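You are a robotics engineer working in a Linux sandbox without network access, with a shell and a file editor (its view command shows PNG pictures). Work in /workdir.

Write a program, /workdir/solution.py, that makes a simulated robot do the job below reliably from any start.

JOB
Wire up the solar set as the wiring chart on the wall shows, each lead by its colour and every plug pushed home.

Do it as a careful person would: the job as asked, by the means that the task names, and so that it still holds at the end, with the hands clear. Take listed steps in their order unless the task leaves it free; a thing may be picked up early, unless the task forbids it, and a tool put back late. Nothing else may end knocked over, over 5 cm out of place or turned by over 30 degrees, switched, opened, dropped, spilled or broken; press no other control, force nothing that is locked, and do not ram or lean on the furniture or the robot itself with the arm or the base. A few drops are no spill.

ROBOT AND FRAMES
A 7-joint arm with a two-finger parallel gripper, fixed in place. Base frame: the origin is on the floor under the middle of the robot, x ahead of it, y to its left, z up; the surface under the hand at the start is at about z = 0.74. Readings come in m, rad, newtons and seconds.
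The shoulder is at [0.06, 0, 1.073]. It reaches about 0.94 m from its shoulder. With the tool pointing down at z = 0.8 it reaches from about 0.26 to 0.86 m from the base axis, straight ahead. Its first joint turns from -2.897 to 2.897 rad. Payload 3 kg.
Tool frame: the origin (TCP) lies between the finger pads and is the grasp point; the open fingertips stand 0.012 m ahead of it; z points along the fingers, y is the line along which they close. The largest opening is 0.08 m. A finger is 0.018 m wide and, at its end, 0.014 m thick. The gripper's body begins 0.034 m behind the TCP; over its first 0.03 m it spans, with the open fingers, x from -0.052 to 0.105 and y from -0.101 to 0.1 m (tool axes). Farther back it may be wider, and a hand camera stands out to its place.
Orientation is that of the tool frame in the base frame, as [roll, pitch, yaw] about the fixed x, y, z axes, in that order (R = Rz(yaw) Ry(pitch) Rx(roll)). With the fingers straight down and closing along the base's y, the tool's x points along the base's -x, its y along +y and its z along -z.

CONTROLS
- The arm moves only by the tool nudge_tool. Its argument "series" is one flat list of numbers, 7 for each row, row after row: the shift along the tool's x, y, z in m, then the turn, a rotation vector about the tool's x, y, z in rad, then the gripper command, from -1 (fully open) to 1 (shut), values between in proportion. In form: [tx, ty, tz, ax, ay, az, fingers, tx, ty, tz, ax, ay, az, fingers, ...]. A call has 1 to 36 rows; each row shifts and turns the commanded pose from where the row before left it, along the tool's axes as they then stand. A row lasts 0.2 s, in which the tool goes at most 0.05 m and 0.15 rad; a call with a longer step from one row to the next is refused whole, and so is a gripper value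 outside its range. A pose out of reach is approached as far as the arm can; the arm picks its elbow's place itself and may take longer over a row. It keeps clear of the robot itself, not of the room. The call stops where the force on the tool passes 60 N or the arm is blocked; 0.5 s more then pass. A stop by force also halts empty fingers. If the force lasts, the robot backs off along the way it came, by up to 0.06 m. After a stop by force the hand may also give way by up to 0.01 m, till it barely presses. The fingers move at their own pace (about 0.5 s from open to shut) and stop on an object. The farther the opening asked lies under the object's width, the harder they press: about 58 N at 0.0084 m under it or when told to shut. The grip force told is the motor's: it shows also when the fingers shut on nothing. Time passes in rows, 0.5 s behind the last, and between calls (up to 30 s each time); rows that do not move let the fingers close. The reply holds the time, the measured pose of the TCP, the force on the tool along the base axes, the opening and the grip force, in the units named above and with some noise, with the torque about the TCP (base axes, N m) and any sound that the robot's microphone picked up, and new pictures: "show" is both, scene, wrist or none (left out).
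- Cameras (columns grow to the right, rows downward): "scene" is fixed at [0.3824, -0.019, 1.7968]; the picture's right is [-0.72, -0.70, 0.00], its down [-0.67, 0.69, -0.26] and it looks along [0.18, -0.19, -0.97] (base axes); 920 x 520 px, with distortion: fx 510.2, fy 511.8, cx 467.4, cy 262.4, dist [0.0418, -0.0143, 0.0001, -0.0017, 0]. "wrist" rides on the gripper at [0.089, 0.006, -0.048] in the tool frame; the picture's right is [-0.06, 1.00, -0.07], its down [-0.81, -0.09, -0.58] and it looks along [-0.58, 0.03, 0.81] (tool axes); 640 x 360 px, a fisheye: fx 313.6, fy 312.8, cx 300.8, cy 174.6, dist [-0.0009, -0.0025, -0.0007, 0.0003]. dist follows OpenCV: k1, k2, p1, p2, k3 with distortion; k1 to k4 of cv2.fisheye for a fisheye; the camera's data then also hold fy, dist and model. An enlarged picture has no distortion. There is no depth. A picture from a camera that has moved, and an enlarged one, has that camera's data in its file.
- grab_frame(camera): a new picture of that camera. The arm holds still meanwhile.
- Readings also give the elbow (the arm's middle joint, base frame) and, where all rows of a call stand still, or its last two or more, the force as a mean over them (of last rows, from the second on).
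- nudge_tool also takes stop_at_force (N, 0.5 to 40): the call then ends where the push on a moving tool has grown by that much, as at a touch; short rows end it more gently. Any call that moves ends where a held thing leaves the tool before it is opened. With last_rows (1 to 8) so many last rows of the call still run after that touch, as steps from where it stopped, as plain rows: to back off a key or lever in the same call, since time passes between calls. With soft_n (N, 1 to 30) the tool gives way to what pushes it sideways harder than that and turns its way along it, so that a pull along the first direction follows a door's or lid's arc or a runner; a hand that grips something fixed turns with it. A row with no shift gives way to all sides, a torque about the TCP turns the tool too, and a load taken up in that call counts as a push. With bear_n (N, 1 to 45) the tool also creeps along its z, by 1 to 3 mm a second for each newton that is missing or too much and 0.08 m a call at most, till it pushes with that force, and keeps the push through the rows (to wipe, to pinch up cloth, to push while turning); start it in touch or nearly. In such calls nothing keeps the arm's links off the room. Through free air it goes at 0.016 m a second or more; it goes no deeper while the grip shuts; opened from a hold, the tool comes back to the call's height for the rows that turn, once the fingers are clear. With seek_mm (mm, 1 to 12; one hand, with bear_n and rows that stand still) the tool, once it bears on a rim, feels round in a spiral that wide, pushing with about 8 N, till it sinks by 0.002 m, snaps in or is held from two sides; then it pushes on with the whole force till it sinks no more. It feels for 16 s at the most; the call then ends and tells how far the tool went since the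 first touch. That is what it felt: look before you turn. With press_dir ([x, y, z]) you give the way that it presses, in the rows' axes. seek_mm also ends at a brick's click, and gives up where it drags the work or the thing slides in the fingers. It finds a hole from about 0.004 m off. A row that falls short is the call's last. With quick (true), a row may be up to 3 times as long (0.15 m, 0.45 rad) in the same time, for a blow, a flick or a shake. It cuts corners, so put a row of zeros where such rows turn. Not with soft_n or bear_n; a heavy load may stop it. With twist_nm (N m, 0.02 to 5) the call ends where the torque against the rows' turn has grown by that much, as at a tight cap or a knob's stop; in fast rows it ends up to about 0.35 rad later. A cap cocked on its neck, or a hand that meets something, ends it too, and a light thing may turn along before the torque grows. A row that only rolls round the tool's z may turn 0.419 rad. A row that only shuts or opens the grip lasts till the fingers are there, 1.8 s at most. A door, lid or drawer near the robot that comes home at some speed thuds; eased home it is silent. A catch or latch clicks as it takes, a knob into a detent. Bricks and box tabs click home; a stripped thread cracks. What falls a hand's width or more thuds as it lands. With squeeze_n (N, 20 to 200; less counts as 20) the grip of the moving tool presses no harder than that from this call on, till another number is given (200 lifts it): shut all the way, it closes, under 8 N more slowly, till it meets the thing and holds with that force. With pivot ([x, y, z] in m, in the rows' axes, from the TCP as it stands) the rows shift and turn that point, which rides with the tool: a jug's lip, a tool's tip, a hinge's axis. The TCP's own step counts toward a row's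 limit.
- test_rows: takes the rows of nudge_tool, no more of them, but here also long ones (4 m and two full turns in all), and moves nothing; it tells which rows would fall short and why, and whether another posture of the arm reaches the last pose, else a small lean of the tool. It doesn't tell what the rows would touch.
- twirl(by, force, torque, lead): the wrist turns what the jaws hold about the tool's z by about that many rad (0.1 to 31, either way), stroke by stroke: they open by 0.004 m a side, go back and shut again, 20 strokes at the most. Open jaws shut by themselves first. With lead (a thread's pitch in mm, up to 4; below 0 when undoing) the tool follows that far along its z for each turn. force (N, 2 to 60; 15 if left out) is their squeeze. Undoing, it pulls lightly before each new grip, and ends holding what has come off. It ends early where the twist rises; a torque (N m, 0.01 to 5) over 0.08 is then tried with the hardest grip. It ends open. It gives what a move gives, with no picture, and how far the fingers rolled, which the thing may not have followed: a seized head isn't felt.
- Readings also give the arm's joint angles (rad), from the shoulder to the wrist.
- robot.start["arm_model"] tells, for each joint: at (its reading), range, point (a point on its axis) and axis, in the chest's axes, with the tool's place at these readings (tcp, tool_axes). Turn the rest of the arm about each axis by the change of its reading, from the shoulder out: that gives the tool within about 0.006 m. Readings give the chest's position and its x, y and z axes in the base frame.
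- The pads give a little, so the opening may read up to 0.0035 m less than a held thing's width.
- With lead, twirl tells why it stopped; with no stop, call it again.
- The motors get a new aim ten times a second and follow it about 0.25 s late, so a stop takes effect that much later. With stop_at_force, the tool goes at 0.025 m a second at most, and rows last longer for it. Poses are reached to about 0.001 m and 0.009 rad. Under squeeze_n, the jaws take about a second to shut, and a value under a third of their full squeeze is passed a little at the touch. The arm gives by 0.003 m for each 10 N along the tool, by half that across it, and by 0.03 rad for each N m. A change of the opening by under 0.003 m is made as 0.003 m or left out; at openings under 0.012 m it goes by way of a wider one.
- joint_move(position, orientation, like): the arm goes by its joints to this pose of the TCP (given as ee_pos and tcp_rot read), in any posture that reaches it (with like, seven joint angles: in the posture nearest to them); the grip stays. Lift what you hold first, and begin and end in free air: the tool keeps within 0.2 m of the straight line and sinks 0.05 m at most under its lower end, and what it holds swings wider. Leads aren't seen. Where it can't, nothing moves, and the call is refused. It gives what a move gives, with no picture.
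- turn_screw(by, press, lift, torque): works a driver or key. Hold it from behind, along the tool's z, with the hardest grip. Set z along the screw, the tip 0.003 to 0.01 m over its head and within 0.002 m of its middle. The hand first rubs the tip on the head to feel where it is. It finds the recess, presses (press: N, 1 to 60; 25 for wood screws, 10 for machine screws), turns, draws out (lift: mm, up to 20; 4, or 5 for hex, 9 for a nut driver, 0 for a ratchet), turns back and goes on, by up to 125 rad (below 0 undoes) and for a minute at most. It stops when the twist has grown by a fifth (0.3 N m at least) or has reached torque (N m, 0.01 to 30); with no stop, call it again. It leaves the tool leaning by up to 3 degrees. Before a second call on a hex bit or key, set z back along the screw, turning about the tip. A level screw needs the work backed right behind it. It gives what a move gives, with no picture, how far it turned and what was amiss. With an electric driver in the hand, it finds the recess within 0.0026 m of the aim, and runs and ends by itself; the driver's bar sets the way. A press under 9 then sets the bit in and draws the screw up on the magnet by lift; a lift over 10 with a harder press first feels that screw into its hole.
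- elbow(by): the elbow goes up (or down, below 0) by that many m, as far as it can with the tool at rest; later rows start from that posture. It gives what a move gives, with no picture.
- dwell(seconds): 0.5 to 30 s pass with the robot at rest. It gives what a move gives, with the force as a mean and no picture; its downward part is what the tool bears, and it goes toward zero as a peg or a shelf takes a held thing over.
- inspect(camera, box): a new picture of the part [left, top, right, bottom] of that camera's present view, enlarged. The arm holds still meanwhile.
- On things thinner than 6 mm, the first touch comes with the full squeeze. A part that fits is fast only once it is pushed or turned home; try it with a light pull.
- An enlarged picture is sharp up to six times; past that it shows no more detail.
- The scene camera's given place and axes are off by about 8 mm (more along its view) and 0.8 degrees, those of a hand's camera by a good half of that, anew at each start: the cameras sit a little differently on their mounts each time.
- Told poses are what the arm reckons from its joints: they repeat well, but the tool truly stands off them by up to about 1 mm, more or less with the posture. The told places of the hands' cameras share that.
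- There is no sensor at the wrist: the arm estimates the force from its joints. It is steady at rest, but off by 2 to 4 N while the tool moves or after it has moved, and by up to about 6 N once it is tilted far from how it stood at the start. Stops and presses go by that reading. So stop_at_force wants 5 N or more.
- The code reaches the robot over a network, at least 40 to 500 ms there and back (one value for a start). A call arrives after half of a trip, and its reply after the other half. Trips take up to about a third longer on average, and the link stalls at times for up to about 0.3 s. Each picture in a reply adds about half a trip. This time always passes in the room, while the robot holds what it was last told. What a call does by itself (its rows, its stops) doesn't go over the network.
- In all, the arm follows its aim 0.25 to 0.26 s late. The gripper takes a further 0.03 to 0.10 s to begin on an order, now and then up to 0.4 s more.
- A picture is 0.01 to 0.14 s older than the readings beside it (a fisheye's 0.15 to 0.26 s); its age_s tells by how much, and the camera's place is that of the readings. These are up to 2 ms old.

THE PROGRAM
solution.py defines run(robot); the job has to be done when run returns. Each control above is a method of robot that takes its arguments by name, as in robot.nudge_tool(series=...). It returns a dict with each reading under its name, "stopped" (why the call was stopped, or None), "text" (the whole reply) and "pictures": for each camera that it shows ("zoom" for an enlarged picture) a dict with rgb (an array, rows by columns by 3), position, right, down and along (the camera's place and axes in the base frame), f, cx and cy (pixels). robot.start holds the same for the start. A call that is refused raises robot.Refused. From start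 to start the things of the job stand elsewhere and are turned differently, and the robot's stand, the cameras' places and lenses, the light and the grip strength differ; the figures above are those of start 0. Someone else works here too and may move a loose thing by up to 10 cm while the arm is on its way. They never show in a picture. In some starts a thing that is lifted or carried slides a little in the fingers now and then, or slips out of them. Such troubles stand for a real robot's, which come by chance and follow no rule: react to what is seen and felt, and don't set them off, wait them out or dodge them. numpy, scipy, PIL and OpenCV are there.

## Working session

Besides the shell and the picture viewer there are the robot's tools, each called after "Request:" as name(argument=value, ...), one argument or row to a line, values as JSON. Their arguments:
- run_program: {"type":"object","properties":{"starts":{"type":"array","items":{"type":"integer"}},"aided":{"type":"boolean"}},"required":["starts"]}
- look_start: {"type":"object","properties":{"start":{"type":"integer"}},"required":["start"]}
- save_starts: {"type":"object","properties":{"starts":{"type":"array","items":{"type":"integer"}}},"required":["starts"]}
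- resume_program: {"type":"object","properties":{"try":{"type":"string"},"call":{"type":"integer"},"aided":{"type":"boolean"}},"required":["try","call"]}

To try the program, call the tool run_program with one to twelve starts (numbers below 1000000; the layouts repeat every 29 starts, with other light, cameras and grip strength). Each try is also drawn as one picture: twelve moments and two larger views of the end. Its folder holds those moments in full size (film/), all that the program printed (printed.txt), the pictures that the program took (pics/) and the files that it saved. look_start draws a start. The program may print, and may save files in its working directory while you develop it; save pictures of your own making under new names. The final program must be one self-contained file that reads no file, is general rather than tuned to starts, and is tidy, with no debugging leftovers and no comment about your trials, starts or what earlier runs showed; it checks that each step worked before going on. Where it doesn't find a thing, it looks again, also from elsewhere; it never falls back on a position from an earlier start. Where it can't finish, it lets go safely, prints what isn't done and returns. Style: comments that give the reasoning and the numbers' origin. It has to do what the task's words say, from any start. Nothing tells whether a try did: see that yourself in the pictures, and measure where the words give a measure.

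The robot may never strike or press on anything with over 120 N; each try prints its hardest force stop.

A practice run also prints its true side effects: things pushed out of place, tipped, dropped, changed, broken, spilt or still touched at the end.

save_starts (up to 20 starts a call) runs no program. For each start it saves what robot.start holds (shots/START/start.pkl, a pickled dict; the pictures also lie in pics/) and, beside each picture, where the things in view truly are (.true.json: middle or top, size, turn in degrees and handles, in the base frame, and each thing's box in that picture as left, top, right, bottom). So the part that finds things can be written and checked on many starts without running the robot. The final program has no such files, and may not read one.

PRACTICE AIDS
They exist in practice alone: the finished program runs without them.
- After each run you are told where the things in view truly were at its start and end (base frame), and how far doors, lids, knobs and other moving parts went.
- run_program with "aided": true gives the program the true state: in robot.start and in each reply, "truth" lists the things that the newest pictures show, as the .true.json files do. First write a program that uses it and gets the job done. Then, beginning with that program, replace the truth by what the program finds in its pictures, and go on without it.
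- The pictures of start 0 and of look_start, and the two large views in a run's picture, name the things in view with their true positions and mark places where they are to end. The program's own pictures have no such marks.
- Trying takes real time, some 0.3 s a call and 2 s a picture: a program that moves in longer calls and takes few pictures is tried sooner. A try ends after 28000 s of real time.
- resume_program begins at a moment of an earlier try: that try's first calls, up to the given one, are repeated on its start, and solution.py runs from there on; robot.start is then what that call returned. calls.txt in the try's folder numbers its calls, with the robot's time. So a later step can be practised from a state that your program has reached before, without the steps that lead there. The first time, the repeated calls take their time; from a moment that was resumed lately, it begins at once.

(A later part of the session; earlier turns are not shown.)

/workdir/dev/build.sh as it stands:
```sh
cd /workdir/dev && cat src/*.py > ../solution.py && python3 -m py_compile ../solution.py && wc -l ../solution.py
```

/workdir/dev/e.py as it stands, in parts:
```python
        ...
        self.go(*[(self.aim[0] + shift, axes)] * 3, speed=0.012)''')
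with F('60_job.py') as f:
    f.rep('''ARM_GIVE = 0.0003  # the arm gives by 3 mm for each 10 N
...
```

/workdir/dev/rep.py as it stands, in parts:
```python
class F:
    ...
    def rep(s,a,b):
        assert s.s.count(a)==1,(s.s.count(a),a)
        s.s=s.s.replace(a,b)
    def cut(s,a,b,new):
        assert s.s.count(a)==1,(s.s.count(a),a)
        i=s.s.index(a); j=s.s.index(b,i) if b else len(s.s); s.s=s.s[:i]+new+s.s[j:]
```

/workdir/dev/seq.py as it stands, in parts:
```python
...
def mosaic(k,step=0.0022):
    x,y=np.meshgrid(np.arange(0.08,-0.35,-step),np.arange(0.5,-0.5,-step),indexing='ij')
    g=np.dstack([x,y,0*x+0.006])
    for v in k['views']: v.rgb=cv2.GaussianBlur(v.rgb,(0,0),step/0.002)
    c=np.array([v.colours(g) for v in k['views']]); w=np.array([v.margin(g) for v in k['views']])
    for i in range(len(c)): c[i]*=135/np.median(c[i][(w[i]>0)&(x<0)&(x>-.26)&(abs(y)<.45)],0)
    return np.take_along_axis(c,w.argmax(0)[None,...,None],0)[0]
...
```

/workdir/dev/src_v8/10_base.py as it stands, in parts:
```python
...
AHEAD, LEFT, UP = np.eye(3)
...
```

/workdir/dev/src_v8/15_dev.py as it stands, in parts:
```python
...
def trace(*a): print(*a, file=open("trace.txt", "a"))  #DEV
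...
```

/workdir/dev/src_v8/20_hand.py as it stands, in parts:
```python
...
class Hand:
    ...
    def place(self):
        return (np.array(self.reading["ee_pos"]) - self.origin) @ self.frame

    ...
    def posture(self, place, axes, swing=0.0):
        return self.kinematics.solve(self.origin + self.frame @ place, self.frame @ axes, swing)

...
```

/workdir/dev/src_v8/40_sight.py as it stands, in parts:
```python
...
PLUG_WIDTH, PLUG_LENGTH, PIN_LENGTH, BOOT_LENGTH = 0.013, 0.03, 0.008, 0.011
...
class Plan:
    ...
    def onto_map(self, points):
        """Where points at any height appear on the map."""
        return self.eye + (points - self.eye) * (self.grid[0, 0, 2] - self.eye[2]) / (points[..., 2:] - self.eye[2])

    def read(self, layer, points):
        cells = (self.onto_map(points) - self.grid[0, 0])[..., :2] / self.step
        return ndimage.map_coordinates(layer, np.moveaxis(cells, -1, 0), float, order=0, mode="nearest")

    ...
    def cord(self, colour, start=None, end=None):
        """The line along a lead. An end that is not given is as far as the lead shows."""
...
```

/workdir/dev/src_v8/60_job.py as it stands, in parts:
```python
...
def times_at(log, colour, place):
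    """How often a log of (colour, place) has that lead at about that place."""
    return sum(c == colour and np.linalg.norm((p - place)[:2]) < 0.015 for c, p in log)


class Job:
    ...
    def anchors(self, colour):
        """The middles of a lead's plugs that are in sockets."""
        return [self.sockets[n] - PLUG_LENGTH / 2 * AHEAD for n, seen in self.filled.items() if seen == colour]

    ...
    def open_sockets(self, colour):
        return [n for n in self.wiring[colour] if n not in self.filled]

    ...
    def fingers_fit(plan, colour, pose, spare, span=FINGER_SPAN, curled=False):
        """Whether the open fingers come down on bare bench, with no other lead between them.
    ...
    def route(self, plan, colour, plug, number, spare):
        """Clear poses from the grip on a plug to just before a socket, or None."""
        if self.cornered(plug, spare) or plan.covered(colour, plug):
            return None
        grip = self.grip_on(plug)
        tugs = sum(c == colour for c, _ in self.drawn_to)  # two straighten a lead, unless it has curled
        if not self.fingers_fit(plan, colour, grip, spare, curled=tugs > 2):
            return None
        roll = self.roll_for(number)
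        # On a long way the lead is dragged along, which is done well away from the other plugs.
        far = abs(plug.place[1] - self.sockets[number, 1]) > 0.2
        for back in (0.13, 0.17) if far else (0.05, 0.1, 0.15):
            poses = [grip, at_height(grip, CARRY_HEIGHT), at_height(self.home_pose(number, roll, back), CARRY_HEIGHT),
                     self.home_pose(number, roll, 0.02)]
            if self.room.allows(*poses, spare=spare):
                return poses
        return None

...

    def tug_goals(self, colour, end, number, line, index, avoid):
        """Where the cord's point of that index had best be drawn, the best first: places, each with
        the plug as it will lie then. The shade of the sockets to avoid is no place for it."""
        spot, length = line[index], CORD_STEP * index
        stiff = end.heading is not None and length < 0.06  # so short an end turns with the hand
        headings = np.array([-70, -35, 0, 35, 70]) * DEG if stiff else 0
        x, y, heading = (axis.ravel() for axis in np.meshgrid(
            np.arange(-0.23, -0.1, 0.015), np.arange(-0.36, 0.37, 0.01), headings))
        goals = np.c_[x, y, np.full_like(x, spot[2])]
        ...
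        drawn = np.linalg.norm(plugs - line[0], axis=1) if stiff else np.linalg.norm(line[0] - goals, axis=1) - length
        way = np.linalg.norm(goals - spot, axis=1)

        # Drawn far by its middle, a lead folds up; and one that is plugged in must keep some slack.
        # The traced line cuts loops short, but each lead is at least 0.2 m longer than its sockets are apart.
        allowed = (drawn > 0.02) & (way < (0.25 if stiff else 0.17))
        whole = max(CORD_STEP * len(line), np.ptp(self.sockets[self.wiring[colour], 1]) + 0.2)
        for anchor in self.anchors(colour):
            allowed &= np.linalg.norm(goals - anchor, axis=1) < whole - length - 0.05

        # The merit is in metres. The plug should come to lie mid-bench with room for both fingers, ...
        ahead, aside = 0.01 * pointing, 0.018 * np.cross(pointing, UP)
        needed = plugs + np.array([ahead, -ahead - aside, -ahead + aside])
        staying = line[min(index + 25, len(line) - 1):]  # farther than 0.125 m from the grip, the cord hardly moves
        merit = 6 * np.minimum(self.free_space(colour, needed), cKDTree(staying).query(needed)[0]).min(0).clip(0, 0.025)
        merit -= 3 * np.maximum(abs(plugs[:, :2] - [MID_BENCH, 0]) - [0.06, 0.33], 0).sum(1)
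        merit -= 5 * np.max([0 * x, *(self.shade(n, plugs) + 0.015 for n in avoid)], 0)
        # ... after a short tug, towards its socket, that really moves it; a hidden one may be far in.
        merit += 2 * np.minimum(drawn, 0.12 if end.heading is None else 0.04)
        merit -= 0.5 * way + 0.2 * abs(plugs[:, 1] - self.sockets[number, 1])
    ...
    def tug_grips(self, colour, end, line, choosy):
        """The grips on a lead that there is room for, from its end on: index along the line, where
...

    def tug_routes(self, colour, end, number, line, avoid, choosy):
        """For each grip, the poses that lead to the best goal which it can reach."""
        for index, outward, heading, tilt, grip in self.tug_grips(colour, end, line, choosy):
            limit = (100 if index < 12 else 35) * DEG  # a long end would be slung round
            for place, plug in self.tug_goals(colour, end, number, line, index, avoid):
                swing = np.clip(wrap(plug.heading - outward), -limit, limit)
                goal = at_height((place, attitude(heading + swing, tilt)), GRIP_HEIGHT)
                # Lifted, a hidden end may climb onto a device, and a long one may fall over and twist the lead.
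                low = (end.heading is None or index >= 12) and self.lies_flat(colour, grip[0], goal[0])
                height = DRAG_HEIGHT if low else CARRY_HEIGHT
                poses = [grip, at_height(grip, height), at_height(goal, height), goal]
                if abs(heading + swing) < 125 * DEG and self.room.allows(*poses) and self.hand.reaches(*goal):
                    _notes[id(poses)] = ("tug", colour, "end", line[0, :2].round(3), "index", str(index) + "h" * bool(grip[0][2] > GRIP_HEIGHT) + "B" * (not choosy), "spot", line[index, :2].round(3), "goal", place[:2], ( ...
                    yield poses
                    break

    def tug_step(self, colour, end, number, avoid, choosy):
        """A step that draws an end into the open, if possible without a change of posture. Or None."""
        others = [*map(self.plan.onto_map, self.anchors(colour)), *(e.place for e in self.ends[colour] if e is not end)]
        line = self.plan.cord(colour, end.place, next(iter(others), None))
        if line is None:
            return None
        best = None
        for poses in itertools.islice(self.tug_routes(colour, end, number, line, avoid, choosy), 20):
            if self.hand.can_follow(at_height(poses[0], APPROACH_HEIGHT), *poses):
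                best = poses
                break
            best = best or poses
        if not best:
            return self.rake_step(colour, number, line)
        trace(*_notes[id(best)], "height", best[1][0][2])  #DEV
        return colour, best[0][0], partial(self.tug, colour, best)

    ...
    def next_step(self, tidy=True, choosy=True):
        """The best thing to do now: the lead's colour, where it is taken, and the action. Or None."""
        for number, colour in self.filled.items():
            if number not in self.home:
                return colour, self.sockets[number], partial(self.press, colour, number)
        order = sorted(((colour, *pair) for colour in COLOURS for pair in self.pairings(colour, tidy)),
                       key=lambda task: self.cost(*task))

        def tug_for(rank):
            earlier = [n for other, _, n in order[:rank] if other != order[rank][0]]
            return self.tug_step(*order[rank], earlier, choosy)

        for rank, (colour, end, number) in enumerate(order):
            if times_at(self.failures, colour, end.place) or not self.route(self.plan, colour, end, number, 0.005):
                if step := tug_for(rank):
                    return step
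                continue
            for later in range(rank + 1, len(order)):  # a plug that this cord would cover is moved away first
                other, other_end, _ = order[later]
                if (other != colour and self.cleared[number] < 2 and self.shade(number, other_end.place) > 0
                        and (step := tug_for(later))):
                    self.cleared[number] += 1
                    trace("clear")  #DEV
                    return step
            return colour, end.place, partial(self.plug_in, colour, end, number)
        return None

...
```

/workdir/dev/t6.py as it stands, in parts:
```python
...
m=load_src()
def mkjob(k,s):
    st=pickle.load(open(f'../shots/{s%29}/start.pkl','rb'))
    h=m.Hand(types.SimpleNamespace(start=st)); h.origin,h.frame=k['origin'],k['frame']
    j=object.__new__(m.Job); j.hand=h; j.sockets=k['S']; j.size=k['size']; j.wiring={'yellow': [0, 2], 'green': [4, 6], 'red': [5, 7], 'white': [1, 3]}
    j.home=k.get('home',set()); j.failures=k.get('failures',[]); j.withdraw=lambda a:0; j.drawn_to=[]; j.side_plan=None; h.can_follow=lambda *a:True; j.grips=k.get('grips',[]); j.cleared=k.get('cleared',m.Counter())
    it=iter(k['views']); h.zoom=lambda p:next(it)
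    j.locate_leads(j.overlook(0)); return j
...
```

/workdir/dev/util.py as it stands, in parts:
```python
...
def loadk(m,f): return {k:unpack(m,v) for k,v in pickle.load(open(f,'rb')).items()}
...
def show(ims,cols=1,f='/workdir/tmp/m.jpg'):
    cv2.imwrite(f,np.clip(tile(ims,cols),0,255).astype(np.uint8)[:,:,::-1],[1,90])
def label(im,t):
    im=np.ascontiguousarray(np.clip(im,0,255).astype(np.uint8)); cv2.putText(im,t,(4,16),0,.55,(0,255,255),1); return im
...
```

```bash
cd /workdir/dev; cat t6.py seq.py | head -70; python3 - <<'E'
from rep import F
with F('60_job.py') as f:
    f.rep('''    def tug_goals(self, colour, end, number, line, index, avoid):''','''    def line_from(self, colour, end):
        """The line along a lead from one of its loose ends, or None."""
        others = [*map(self.plan.onto_map, self.anchors(colour)), *(e.place for e in self.ends[colour] if e is not end)]
        return self.plan.cord(colour, end.place, next(iter(others), None))

    def parted_by(self, other, number, places):
        """Whether another lead lies between the places and the mouth of a socket."""
        mouth = self.plan.onto_map(self.sockets[number] - PLUG_LENGTH * AHEAD)
        return self.plan.read(self.plan.masks[other], np.linspace(places, mouth, 200)).any(0)

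    def underpass(self, colour, number, line):
        """Where an end comes out from under a plugged lead on the side away from its socket: the index
        along the line, and that lead. Carried back over it, the plug would hook the two together."""
        if line is None:
            return None
        fine = np.linspace(line[:-1], line[1:], 5, endpoint=False, axis=1)[:30]
        for other in set(self.filled.values()) - {colour}:
            on_top = np.all([self.plan.read(self.plan.masks[other], fine + shift) for shift in (0,)], 0)
            on_top &= self.plan.read(ndimage.distance_transform_edt(~self.plan.masks[colour]), fine) > 1.5
            if on_top.any() and self.parted_by(other, number, line[0]):
                return np.flatnonzero(on_top.any(1))[-1], other
        return None

    def tug_goals(self, colour, end, number, line, index, avoid):''')
E
cat > t24.py <<'E'
from t6 import *
import seq,re
ims=[];tot=0
for d in sorted(sum((glob.glob(f'../runs/{p}_*') for p in sys.argv[1].split(',')),[])):
    T=open(d+'/trace.txt').read()
    for mm in re.finditer(r'== k(\d+) [^\n]*\n(?:test_rows[^\n]*\n)*plug_in (\w+) \[(.*?)\] \S+ -> (\d)',T):
        k=loadk(m,f'{d}/k{int(mm[1]):03d}_over.pkl')
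        if not k['home']: continue
        m.trace=lambda *a:0
        j=mkjob(k,int(d.split('start')[1])); c=mm[2]; p=np.array(mm[3].split(),float); n=int(mm[4]); tot+=1
        e=min(j.ends[c],key=lambda e:np.linalg.norm(e.place[:2]-p)); L=j.line_from(c,e); u=j.underpass(c,n,L)
        if u:
            print(d[8:],mm[1],c,n,u,flush=True)
            im=label(seq.mosaic(k),''); px=lambda p:(int((0.5-p[1])/0.0022),int((0.08-p[0])/0.0022))
            cv2.circle(im,px(L[u[0]]),6,(255,0,255),1); cv2.arrowedLine(im,px(e.place),px(j.sockets[n]),(0,0,255),1)
            ims.append(label(im,f'{d[8:]} k{mm[1]} {u[0]}'))
print(tot); show(ims,4,sys.argv[2])
E
(timeout 560 python3 t24.py 058,043 /workdir/tmp/a.jpg > /tmp/a.txt 2>&1 &  timeout 560 python3 t24.py 041,037 /workdir/tmp/b.jpg > /tmp/b.txt 2>&1; wait); cat /tmp/a.txt /tmp/b.txt
```

```text
from util import *
import time,types
m=load_src()
def mkjob(k,s):
    st=pickle.load(open(f'../shots/{s%29}/start.pkl','rb'))
    h=m.Hand(types.SimpleNamespace(start=st)); h.origin,h.frame=k['origin'],k['frame']
    j=object.__new__(m.Job); j.hand=h; j.sockets=k['S']; j.size=k['size']; j.wiring={'yellow': [0, 2], 'green': [4, 6], 'red': [5, 7], 'white': [1, 3]}
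    j.home=k.get('home',set()); j.failures=k.get('failures',[]); j.withdraw=lambda a:0; j.drawn_to=[]; j.side_plan=None; h.can_follow=lambda *a:True; j.grips=k.get('grips',[]); j.cleared=k.get('cleared',m.Counter())
    it=iter(k['views']); h.zoom=lambda p:next(it)
    j.locate_leads(j.overlook(0)); return j
if __name__=='__main__':
  import seq
  ims=[]
  for a in sys.argv[1:]:
    r,n=a.split(':'); k=loadk(m,f'../runs/{r}/k{int(n):03d}_over.pkl')
    j=mkjob(k,int(r.split('start')[1]))
    t=time.time(); st=j.next_step(); print('   ->',a,st and (st[0],st[2].func.__name__,st[2].args[-1] if len(st[2].args)>2 else ''),round(time.time()-t,1))
    im=label(seq.mosaic(k),a[9:]); px=lambda p:(int((0.5-p[1])/0.0022),int((0.08-p[0])/0.0022))
    if st:
        cv2.circle(im,px(st[1]),6,(255,0,255),1)
        if st[2].func.__name__=='tug':
            P=st[2].args[1]; cv2.arrowedLine(im,px(P[0][0]),px(P[-1][0]),(0,0,255),1)
            for p,R in (P[0],P[-1]): cv2.line(im,px(p+R[:,1]*.026),px(p-R[:,1]*.026),(0,0,0),1)
    ims.append(im)
  show(ims,4)
from util import *
m=load_src()
def mosaic(k,step=0.0022):
    x,y=np.meshgrid(np.arange(0.08,-0.35,-step),np.arange(0.5,-0.5,-step),indexing='ij')
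    g=np.dstack([x,y,0*x+0.006])
    for v in k['views']: v.rgb=cv2.GaussianBlur(v.rgb,(0,0),step/0.002)
    c=np.array([v.colours(g) for v in k['views']]); w=np.array([v.margin(g) for v in k['views']])
    for i in range(len(c)): c[i]*=135/np.median(c[i][(w[i]>0)&(x<0)&(x>-.26)&(abs(y)<.45)],0)
    return np.take_along_axis(c,w.argmax(0)[None,...,None],0)[0]
if __name__=='__main__':
    ims=[]
    for r in sys.argv[1:]:
        r,*sl=r.split(':'); sl=slice(*[int(x) if x else None for x in sl]) if sl else slice(None)
        for f in sorted(glob.glob(f'../runs/{r}/k*_over.pkl'))[sl]:
            ims.append(label(mosaic(loadk(m,f)),f.split('/')[2][9:]+' '+os.path.basename(f)[:4]))
    show(ims,4)
043_start1170 47 green 6 (np.int64(25), 'yellow')
043_start1217 56 white 1 (np.int64(25), 'red')
058_start1470 44 white 1 (np.int64(22), 'red')
058_start1475 84 white 1 (np.int64(13), 'red')
058_start1477 42 white 3 (np.int64(15), 'red')
058_start1477 60 green 4 (np.int64(17), 'white')
058_start1477 64 green 4 (np.int64(24), 'red')
144
037_start281 49 white 1 (np.int64(22), 'red')
041_start280 60 white 1 (np.int64(23), 'red')
041_start600 44 white 1 (np.int64(23), 'red')
041_start605 93 white 1 (np.int64(13), 'red')
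169
```

```bash
cd /workdir/dev; python3 - <<'E'
from rep import F
with F('60_job.py') as f:
    f.cut('    def parted_by(self','    def tug_goals(self','''    def parted_by(self, other, number, places):
        """Whether another lead lies between the places and a socket."""
        mouth = self.plan.onto_map(self.sockets[number] - PLUG_LENGTH * AHEAD)
        return self.plan.read(self.plan.masks[other], np.linspace(places, mouth, 200)).any(0)

    def tugs_at(self, colour):
        return sum(c == colour for c, _ in self.drawn_to)

    def underpass(self, colour, number, line):
        """Where a lead's last loose end comes out from under a plugged lead, on the side away from its
        socket: the index along the line, and that lead. Carried back over it, the plug would hook the
        two together. None if there is no such place, or if three tugs have not drawn the end through."""
        if line is None or not self.anchors(colour) or self.tugs_at(colour) > 2:
            return None
        fine = np.linspace(line[:-1], line[1:], 5, axis=1)[:30]  # a longer end has slack enough to go round
        hidden = self.plan.read(ndimage.maximum_filter(self.plan.masks[colour], 3), fine) == 0
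        for other, mask in self.plan.masks.items():
            covered = np.flatnonzero((hidden * self.plan.read(mask, fine)).any(1))
            if len(covered) and self.anchors(other) and self.parted_by(other, number, line[0]):
                return covered[-1], other
        return None

''')
    f.rep('''    def tug_goals(self, colour, end, number, line, index, avoid):
        """Where the cord's point of that index had best be drawn, the best first: places, each with
        the plug as it will lie then. The shade of the sockets to avoid is no place for it."""''','''    def tug_goals(self, colour, end, number, line, index, avoid, bridge):
        """Where the cord's point of that index had best be drawn, the best first: places, each with
        the plug as it will lie then. The shade of the sockets to avoid is no place for it, nor is
        the far side of a lead that bridges it."""''')
    f.rep('''            allowed &= np.linalg.norm(goals - anchor, axis=1) < whole - length - 0.05
''','''            allowed &= np.linalg.norm(goals - anchor, axis=1) < whole - length - 0.05
        if bridge:
            allowed &= ~self.parted_by(bridge, number, plugs)
''')
    f.rep('''    def tug_routes(self, colour, end, number, line, avoid, choosy):
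        """For each grip, the poses that lead to the best goal which it can reach."""
        for index, outward, heading, tilt, grip in self.tug_grips(colour, end, line, choosy):
''','''    def tug_routes(self, colour, end, number, line, avoid, tidy, choosy):
        """For each grip, the poses that lead to the best goal which it can reach."""
        crossing, bridge = tidy and self.underpass(colour, number, line) or (0, None)
        for index, outward, heading, tilt, grip in self.tug_grips(colour, end, line, choosy):
            if index < crossing:
                continue
''')
    f.rep('self.tug_goals(colour, end, number, line, index, avoid):','self.tug_goals(colour, end, number, line, index, avoid, bridge):')
    f.rep('low = (end.heading is None or index >= 12) and','low = (bridge or end.heading is None or index >= 12) and')
    f.rep('"avoid", avoid)','"avoid", avoid, "bridge", bridge)')
    f.rep('''    def tug_step(self, colour, end, number, avoid, choosy):
        """A step that draws an end into the open, if possible without a change of posture. Or None."""
        others = [*map(self.plan.onto_map, self.anchors(colour)), *(e.place for e in self.ends[colour] if e is not end)]
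        line = self.plan.cord(colour, end.place, next(iter(others), None))
''','''    def tug_step(self, colour, end, number, avoid, tidy, choosy):
        """A step that draws an end into the open, if possible without a change of posture. Or None."""
        line = self.line_from(colour, end)
''')
    f.rep('line, avoid, choosy), 20)','line, avoid, tidy, choosy), 20)')
    f.rep('earlier, choosy)','earlier, tidy, choosy)')
    f.rep('''            if times_at(self.failures, colour, end.place) or not self.route(self.plan, colour, end, number, 0.005):
''','''            if (times_at(self.failures, colour, end.place) or not self.route(self.plan, colour, end, number, 0.005)
                    or tidy and self.underpass(colour, number, self.line_from(colour, end))):
''')
    f.rep('''        tugs = sum(c == colour for c, _ in self.drawn_to)  # two straighten a lead, unless it has curled
        if not self.fingers_fit(plan, colour, grip, spare, curled=tugs > 2):
''','''        # Two tugs straighten a lead, unless it has curled.
        if not self.fingers_fit(plan, colour, grip, spare, curled=self.tugs_at(colour) > 2):
''')
E
cat > t24.py <<'E'
from t6 import *
import seq,re
ims=[];tot=0
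for d in sorted(sum((glob.glob(f'../runs/{p}_*') for p in sys.argv[1].split(',')),[])):
    T=open(d+'/trace.txt').read()
    for mm in re.finditer(r'== k(\d+) t=\d+ (\S+)[^\n]*\n(?:test_rows[^\n]*\n)*((plug_in|tug) (\w+)[^\n]*)',T):
        c=mm[5]
        if mm[2].count(c[0].upper())!=1: continue
        k=loadk(m,f'{d}/k{int(mm[1]):03d}_over.pkl')
        m.trace=lambda *a:0
        j=mkjob(k,int(d.split('start')[1])); tot+=1
        if not j.ends[c]: continue
        e=j.ends[c][0]; n=j.open_sockets(c)[0]; L=j.line_from(c,e); u=j.underpass(c,n,L)
        if u:
            print(d[8:],mm[1],c,n,u,'\n   was',mm[3][:110],flush=True); m.trace=lambda *a:print('   now',*a)
            st=j.tug_step(c,e,n,[],True,True)
            im=label(seq.mosaic(k),''); px=lambda p:(int((0.5-p[1])/0.0022),int((0.08-p[0])/0.0022))
            cv2.circle(im,px(L[u[0]]),6,(255,0,255),1)
            if st and st[2].func.__name__=='tug':
                P=st[2].args[1]; cv2.arrowedLine(im,px(P[0][0]),px(P[-1][0]),(0,0,255),1)
                for p,R in (P[0],P[-1]): cv2.line(im,px(p+R[:,1]*.026),px(p-R[:,1]*.026),(0,0,0),1)
            ims.append(label(im,f'{d[8:]} k{mm[1]} {u[0]}'))
print(tot); show(ims,4,sys.argv[2])
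E
(timeout 560 python3 t24.py 058,043 /workdir/tmp/a.jpg > /tmp/a.txt 2>&1 &  timeout 560 python3 t24.py 041,037 /workdir/tmp/b.jpg > /tmp/b.txt 2>&1; wait); cat /tmp/a.txt /tmp/b.txt; python3 -c "
import cv2,numpy as np
cv2.imwrite('/workdir/tmp/m.jpg',np.vstack([cv2.imread('/workdir/tmp/%s.jpg'%c) for c in 'ab']))"
```

```text
043_start1206 64 white 3 (np.int64(2), 'green') 
   was tug white end [-0.13  -0.105] index 27 spot [-0.133  0.015] goal [-0.11  0.08] [-93. -93.  10.  -3.] avoid [] 
   now tug white end [-0.13  -0.105] index 27 spot [-0.133  0.015] goal [-0.125  0.17 ] [-93. -93.  10.   2.] avoid [] bridge green height 0.08
043_start1207 54 white 3 (np.int64(5), 'red') 
   was tug white end [-0.14  -0.089] index 1 spot [-0.14  -0.084] goal [-0.215 -0.07 ] [278.  98.  10.  12.] avoid []
   now tug white end [-0.14  -0.089] index 9 spot [-0.147 -0.045] goal [-0.17 -0.01] [-92. -92.  10. 100.] avoid [] bridge red height 0.08
043_start1207 56 white 3 (np.int64(5), 'red') 
   was tug white end [-0.16  -0.069] index 1 spot [-0.161 -0.064] goal [-0.14 -0.1 ] [-78. -78.  28.  43.] avoid [] h
   now tug white end [-0.16  -0.069] index 9 spot [-0.18 -0.03] goal [-0.14  0.07] [-61. -61.  10.  26.] avoid [] bridge red height 0.08
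043_start1207 60 white 3 (np.int64(12), 'red') 
   was tug white end [-0.121 -0.095] index 5 spot [-0.136 -0.076] goal [-0.125  0.01 ] [-74. -74.  10.  39.] avoid []
   now tug white end [-0.121 -0.095] index 15 spot [-0.158 -0.031] goal [-0.125  0.07 ] [-72. -72.  10. -16.] avoid [] bridge red height 0.032
043_start1207 62 white 3 (np.int64(6), 'red') 
   was tug white end [-0.124 -0.033] index 11 spot [-0.171 -0.005] goal [-0.155  0.08 ] [-40. -40.  10.   5.] avoid [
   now tug white end [-0.124 -0.033] index 11 spot [-0.171 -0.005] goal [-0.155  0.02 ] [-40. -40.  10.  40.] avoid [] bridge red height 0.032
043_start1207 72 green 4 (np.int64(8), 'white') 
   was tug green end [-0.116  0.087] index 11 spot [-0.143  0.04 ] goal [-0.185 -0.01 ] [40. 40. 10. 30.] avoid [] he
   now tug green end [-0.116  0.087] index 11 spot [-0.143  0.04 ] goal [-0.185 -0.01 ] [40. 40. 10. 30.] avoid [] bridge white height 0.032
043_start1224 56 white 3 (np.int64(9), 'green') 
   was tug white end [-0.11  -0.093] index 1h spot [-0.112 -0.089] goal [-0.11  0.01] [-60. -60.  10.  25.] avoid [] 
   now tug white end [-0.11  -0.093] index 15 spot [-0.144 -0.027] goal [-0.11  0.08] [-78. -78.  10. -12.] avoid [] bridge green height 0.08
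043_start1224 58 white 3 (np.int64(4), 'green') 
   was tug white end [-0.098 -0.011] index 9 spot [-0.14   0.006] goal [-0.17  0.05] [-23. -23.  10. -47.] avoid [] h
   now tug white end [-0.098 -0.011] index 7 spot [-0.131  0.002] goal [-0.17  0.03] [-48. -48.  10. -22.] avoid [] bridge green height 0.032
058_start1453 50 white 3 (np.int64(3), 'red') 
   was tug white end [-0.142 -0.075] index 7 spot [-0.163 -0.047] goal [-0.14  0.  ] [-56. -56.  10.  21.] avoid [] h
   now tug white end [-0.142 -0.075] index 7 spot [-0.163 -0.047] goal [-0.14  0.  ] [-56. -56.  10.  21.] avoid [] bridge red height 0.032
058_start1456 50 green 4 (np.int64(5), 'white') 
   was tug green end [-0.112  0.087] index 13 spot [-0.145  0.032] goal [-0.125 -0.07 ] [72. 72. 10. 14.] avoid [] he
   now tug green end [-0.112  0.087] index 13 spot [-0.145  0.032] goal [-0.125 -0.07 ] [72. 72. 10. 14.] avoid [] bridge white height 0.08
058_start1462 54 white 3 (np.int64(5), 'red') 
   was tug white end [-0.156 -0.079] index 9 spot [-0.175 -0.039] goal [-0.17  0.  ] [-72. -72.  10.  72.] avoid [] h
   now tug white end [-0.156 -0.079] index 9 spot [-0.175 -0.039] goal [-0.17  0.  ] [-72. -72.  10.  72.] avoid [] bridge red height 0.032
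058_start1470 38 green 4 (np.int64(5), 'yellow') 
   was tug green end [-0.098  0.071] index 11 spot [-0.136  0.032] goal [-0.14 -0.03] [ 53.  53.  10. -18.] avoid [] 
   now tug green end [-0.098  0.071] index 11 spot [-0.136  0.032] goal [-0.14 -0.03] [ 53.  53.  10. -18.] avoid [] bridge yellow height 0.032
058_start1472 53 green 4 (np.int64(3), 'white') 
   was tug green end [-0.125  0.091] index 13 spot [-0.153  0.035] goal [-0.125 -0.06 ] [75. 75. 10. 15.] avoid [] he
   now tug green end [-0.125  0.091] index 13 spot [-0.153  0.035] goal [-0.125 -0.06 ] [75. 75. 10. 15.] avoid [] bridge white height 0.08
058_start1477 38 white 3 (np.int64(6), 'red') 
   was tug white end [-0.106 -0.065] index 11 spot [-0.144 -0.025] goal [-0.14 -0.04] [-76. -76.  10.   6.] avoid [] 
   now tug white end [-0.106 -0.065] index 11 spot [-0.144 -0.025] goal [-0.14  0.03] [-76. -76.  10.  41.] avoid [] bridge red height 0.032
058_start1477 40 white 3 (np.int64(7), 'red') 
   was tug white end [-0.11  -0.079] index 1 spot [-0.111 -0.074] goal [-0.11 -0.12] [-66. -66.  28.  31.] avoid [] h
   now tug white end [-0.11  -0.079] index 11 spot [-0.143 -0.035] goal [-0.14 -0.03] [-61. -61.  10.  96.] avoid [] bridge red height 0.032
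058_start1477 42 white 3 (np.int64(15), 'red') 
   was plug_in white [-0.1037 -0.1103] -43 -> 3
   now tug white end [-0.104 -0.111] index 19 spot [-0.133 -0.026] goal [-0.11  0.09] [-103. -103.   10.   15.] avoid [] bridge red height 0.08
058_start1477 50 green 4 (np.int64(14), 'white') 
   was tug green end [-0.08   0.089] index 1 spot [-0.085  0.087] goal [-0.11 -0.01] [22. 22. 10. 13.] avoid [] heigh
058_start1477 52 green 4 (np.int64(8), 'red') 
   was tug green end [-0.09  -0.019] index 1h spot [-0.095 -0.019] goal [-0.155 -0.1  ] [18. 18. 28. 17.] avoid [] he
058_start1477 58 green 4 (np.int64(22), 'white') 
   was tug green end [-0.112  0.087] index 1h spot [-0.115  0.083] goal [-0.155  0.01 ] [44. 44. 10. -9.] avoid [] he
058_start1477 60 green 4 (np.int64(17), 'white') 
   was plug_in green [-0.1583  0.038 ] 69 -> 4
058_start1477 62 green 4 (np.int64(17), 'white') 
   was tug green end [-0.158  0.039] index 7 spot [-0.148  0.014] goal [-0.17 -0.06] [146. -34.  28. -76.] avoid [] h
058_start1477 64 green 4 (np.int64(24), 'red') 
   was plug_in green [-0.1367 -0.0201] 16 -> 4
167
037_start273 57 white 3 (np.int64(5), 'red') 
   was tug white end [-0.154 -0.079] index 9 spot [-0.172 -0.038] goal [-0.17  0.  ] [-72. -72.  10.  72.] avoid [] h
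   now tug white end [-0.154 -0.079] index 9 spot [-0.172 -0.038] goal [-0.17  0.  ] [-72. -72.  10.  72.] avoid [] bridge red height 0.032
037_start281 53 white 3 (np.int64(5), 'red') 
   was tug white end [-0.17  -0.097] index 23 spot [-0.151  0.015] goal [-0.125  0.13 ] [-111. -111.   10.   10.] avo
   now tug white end [-0.17  -0.097] index 23 spot [-0.151  0.015] goal [-0.125  0.13 ] [-111. -111.   10.   10.] avoid [] bridge red height 0.08
037_start281 55 white 3 (np.int64(5), 'red') 
   was tug white end [-0.171 -0.097] index 27 spot [-0.143  0.033] goal [-0.185  0.15 ] [-115. -115.   28.   28.] avo
   now tug white end [-0.171 -0.097] index 27 spot [-0.143  0.033] goal [-0.17  0.15] [-115. -115.   28.   25.] avoid [] bridge red height 0.08
041_start280 64 white 3 (np.int64(9), 'red') 
   was tug white end [-0.168 -0.105] index 25 spot [-0.145  0.016] goal [-0.2   0.14] [-92. -92.  10.  10.] avoid [] 
   now tug white end [-0.168 -0.105] index 25 spot [-0.145  0.016] goal [-0.2   0.14] [-92. -92.  10.  10.] avoid [] bridge red height 0.08
041_start600 38 green 4 (np.int64(4), 'yellow') 
   was tug green end [-0.096  0.069] index 9 spot [-0.127  0.038] goal [-0.14 -0.03] [ 71.  71.  10. -36.] avoid [] h
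   now tug green end [-0.096  0.069] index 9 spot [-0.127  0.038] goal [-0.14 -0.03] [ 71.  71.  10. -36.] avoid [] bridge yellow height 0.032
041_start603 53 white 3 (np.int64(8), 'green') 
   was tug white end [-0.122 -0.111] index 31 spot [-0.119  0.034] goal [-0.11  0.13] [272.  92.  10.  -5.] avoid [] 
   now tug white end [-0.122 -0.111] index 31 spot [-0.119  0.034] goal [-0.11  0.13] [272.  92.  10.  -5.] avoid [] bridge green height 0.08
041_start607 58 green 4 (np.int64(10), 'white') 
   was tug green end [-0.074  0.081] index 1h spot [-0.079  0.08 ] goal [-0.11  0.  ] [25. 25. 10. 10.] avoid [] heig
   now tug green end [-0.074  0.081] index 15 spot [-0.122  0.026] goal [-0.125 -0.07 ] [73. 73. 10. -2.] avoid [] bridge white height 0.08
041_start607 60 green 4 (np.int64(8), 'white') 
   was tug green end [-0.084  0.079] index 0h spot [-0.084  0.079] goal [-0.11  0.11] [30. 30. 28.  5.] avoid [] heig
   now tug green end [-0.084  0.079] index 13 spot [-0.127  0.031] goal [-0.125 -0.06 ] [62. 62. 10. 11.] avoid [] bridge white height 0.08
041_start607 62 green 4 (np.int64(9), 'white') 
   was tug green end [-0.108  0.105] index 17 spot [-0.133  0.026] goal [-0.11 -0.09] [89. 89. 28.  0.] avoid [] heig
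   now tug green end [-0.108  0.105] index 17 spot [-0.133  0.026] goal [-0.11 -0.09] [89. 89. 28.  0.] avoid [] bridge white height 0.08
041_start609 56 white 3 (np.int64(21), 'yellow') 
   was tug white end [-0.109  0.091] index 1 spot [-0.109  0.086] goal [-0.155 -0.11 ] [  73.   73.   28. -100.] avoi
041_start609 62 white 3 (np.int64(7), 'yellow') 
   was tug white end [-0.146  0.034] index 11 spot [-0.19   0.013] goal [-0.185  0.01 ] [-36. -36.  10. -34.] avoid [
   now tug white end [-0.146  0.034] index 11 spot [-0.19   0.013] goal [-0.14 -0.04] [-36. -36.  10.   1.] avoid [] bridge yellow height 0.08
041_start624 43 white 3 (np.int64(4), 'red') 
   was tug white end [-0.102 -0.063] index 9 spot [-0.134 -0.031] goal [-0.14  0.02] [-70. -70.  10.  35.] avoid [] h
   now tug white end [-0.102 -0.063] index 9 spot [-0.134 -0.031] goal [-0.14  0.02] [-70. -70.  10.  35.] avoid [] bridge red height 0.032
041_start636 53 green 4 (np.int64(10), 'white') 
   was tug green end [-0.078  0.079] index 1h spot [-0.083  0.078] goal [-0.11  0.  ] [24. 24. 10. 11.] avoid [] heig
   now tug green end [-0.078  0.079] index 15 spot [-0.126  0.024] goal [-0.11 -0.08] [72. 72. 10.  6.] avoid [] bridge white height 0.08
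041_start636 55 green 4 (np.int64(1), 'white') 
   was tug green end [-0.081  0.029] index 9 spot [-0.12   0.012] goal [-0.14 -0.09] [ 23.  23.  10. -23.] avoid [] h
   now tug green end [-0.081  0.029] index 9 spot [-0.12   0.012] goal [-0.14 -0.09] [ 23.  23.  10. -23.] avoid [] bridge white height 0.08
203
```

View /workdir/tmp/m.jpg

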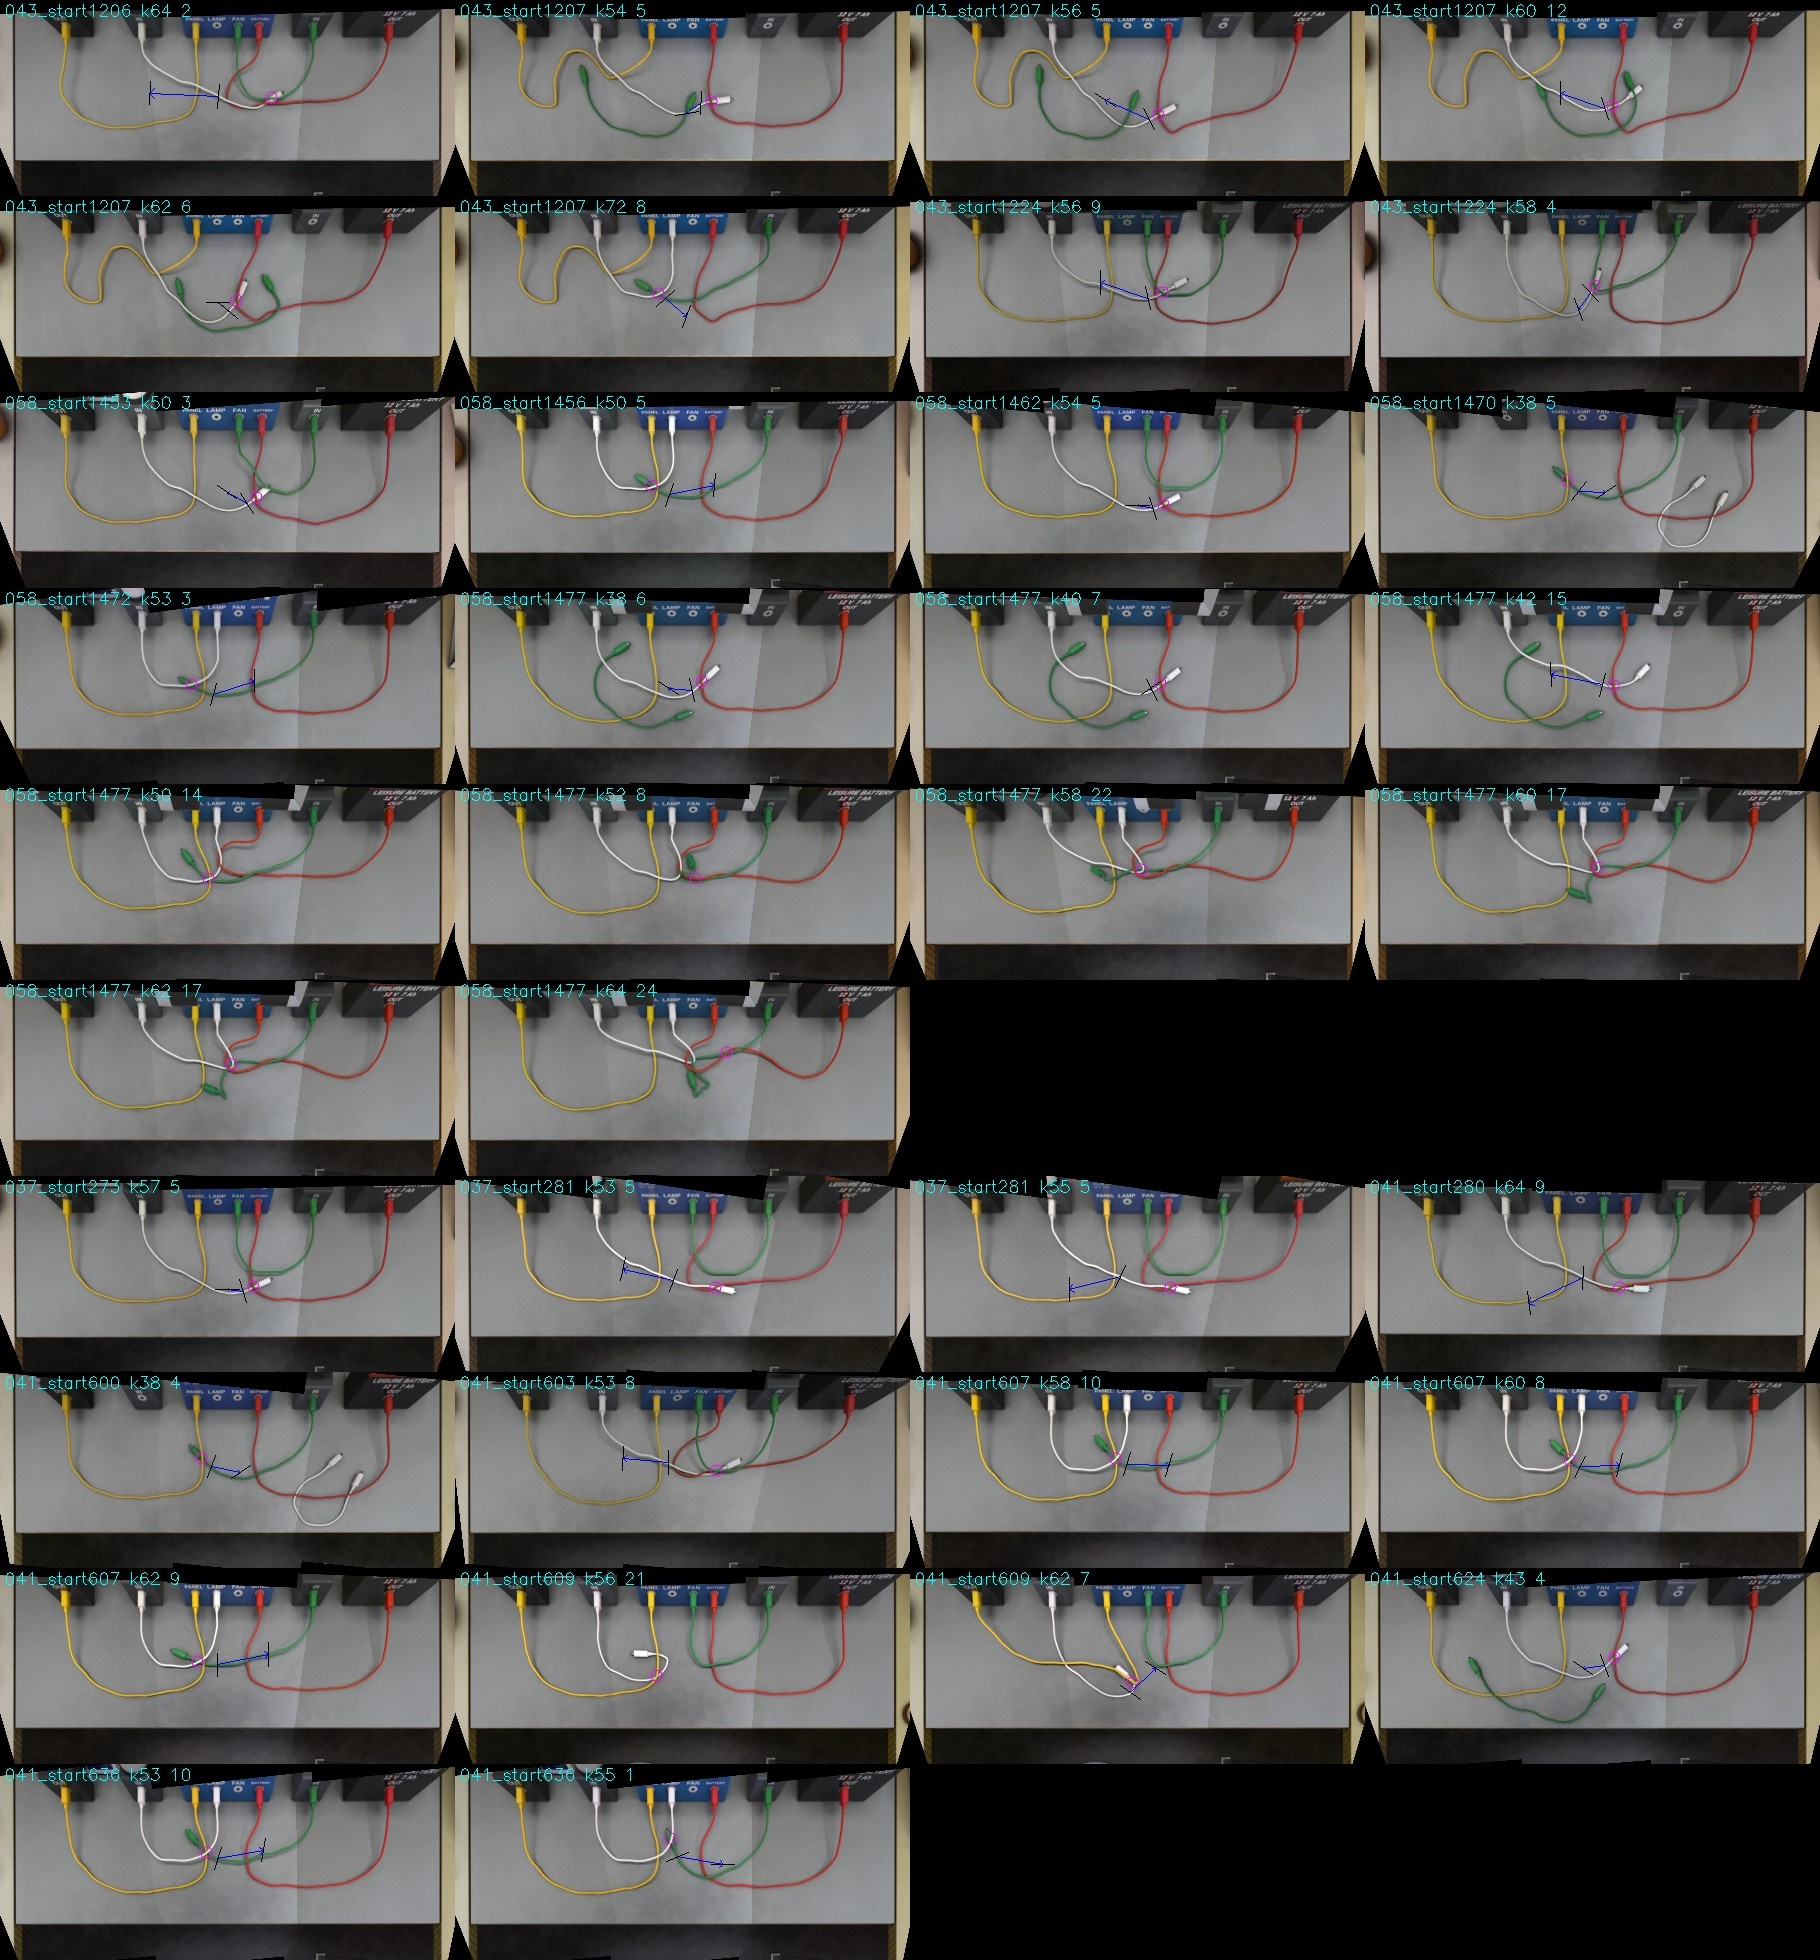

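```bash
cd /workdir/dev; rm -rf src_v9; cp -r src src_v9; sh build.sh
```

```text
1497 ../solution.py
```

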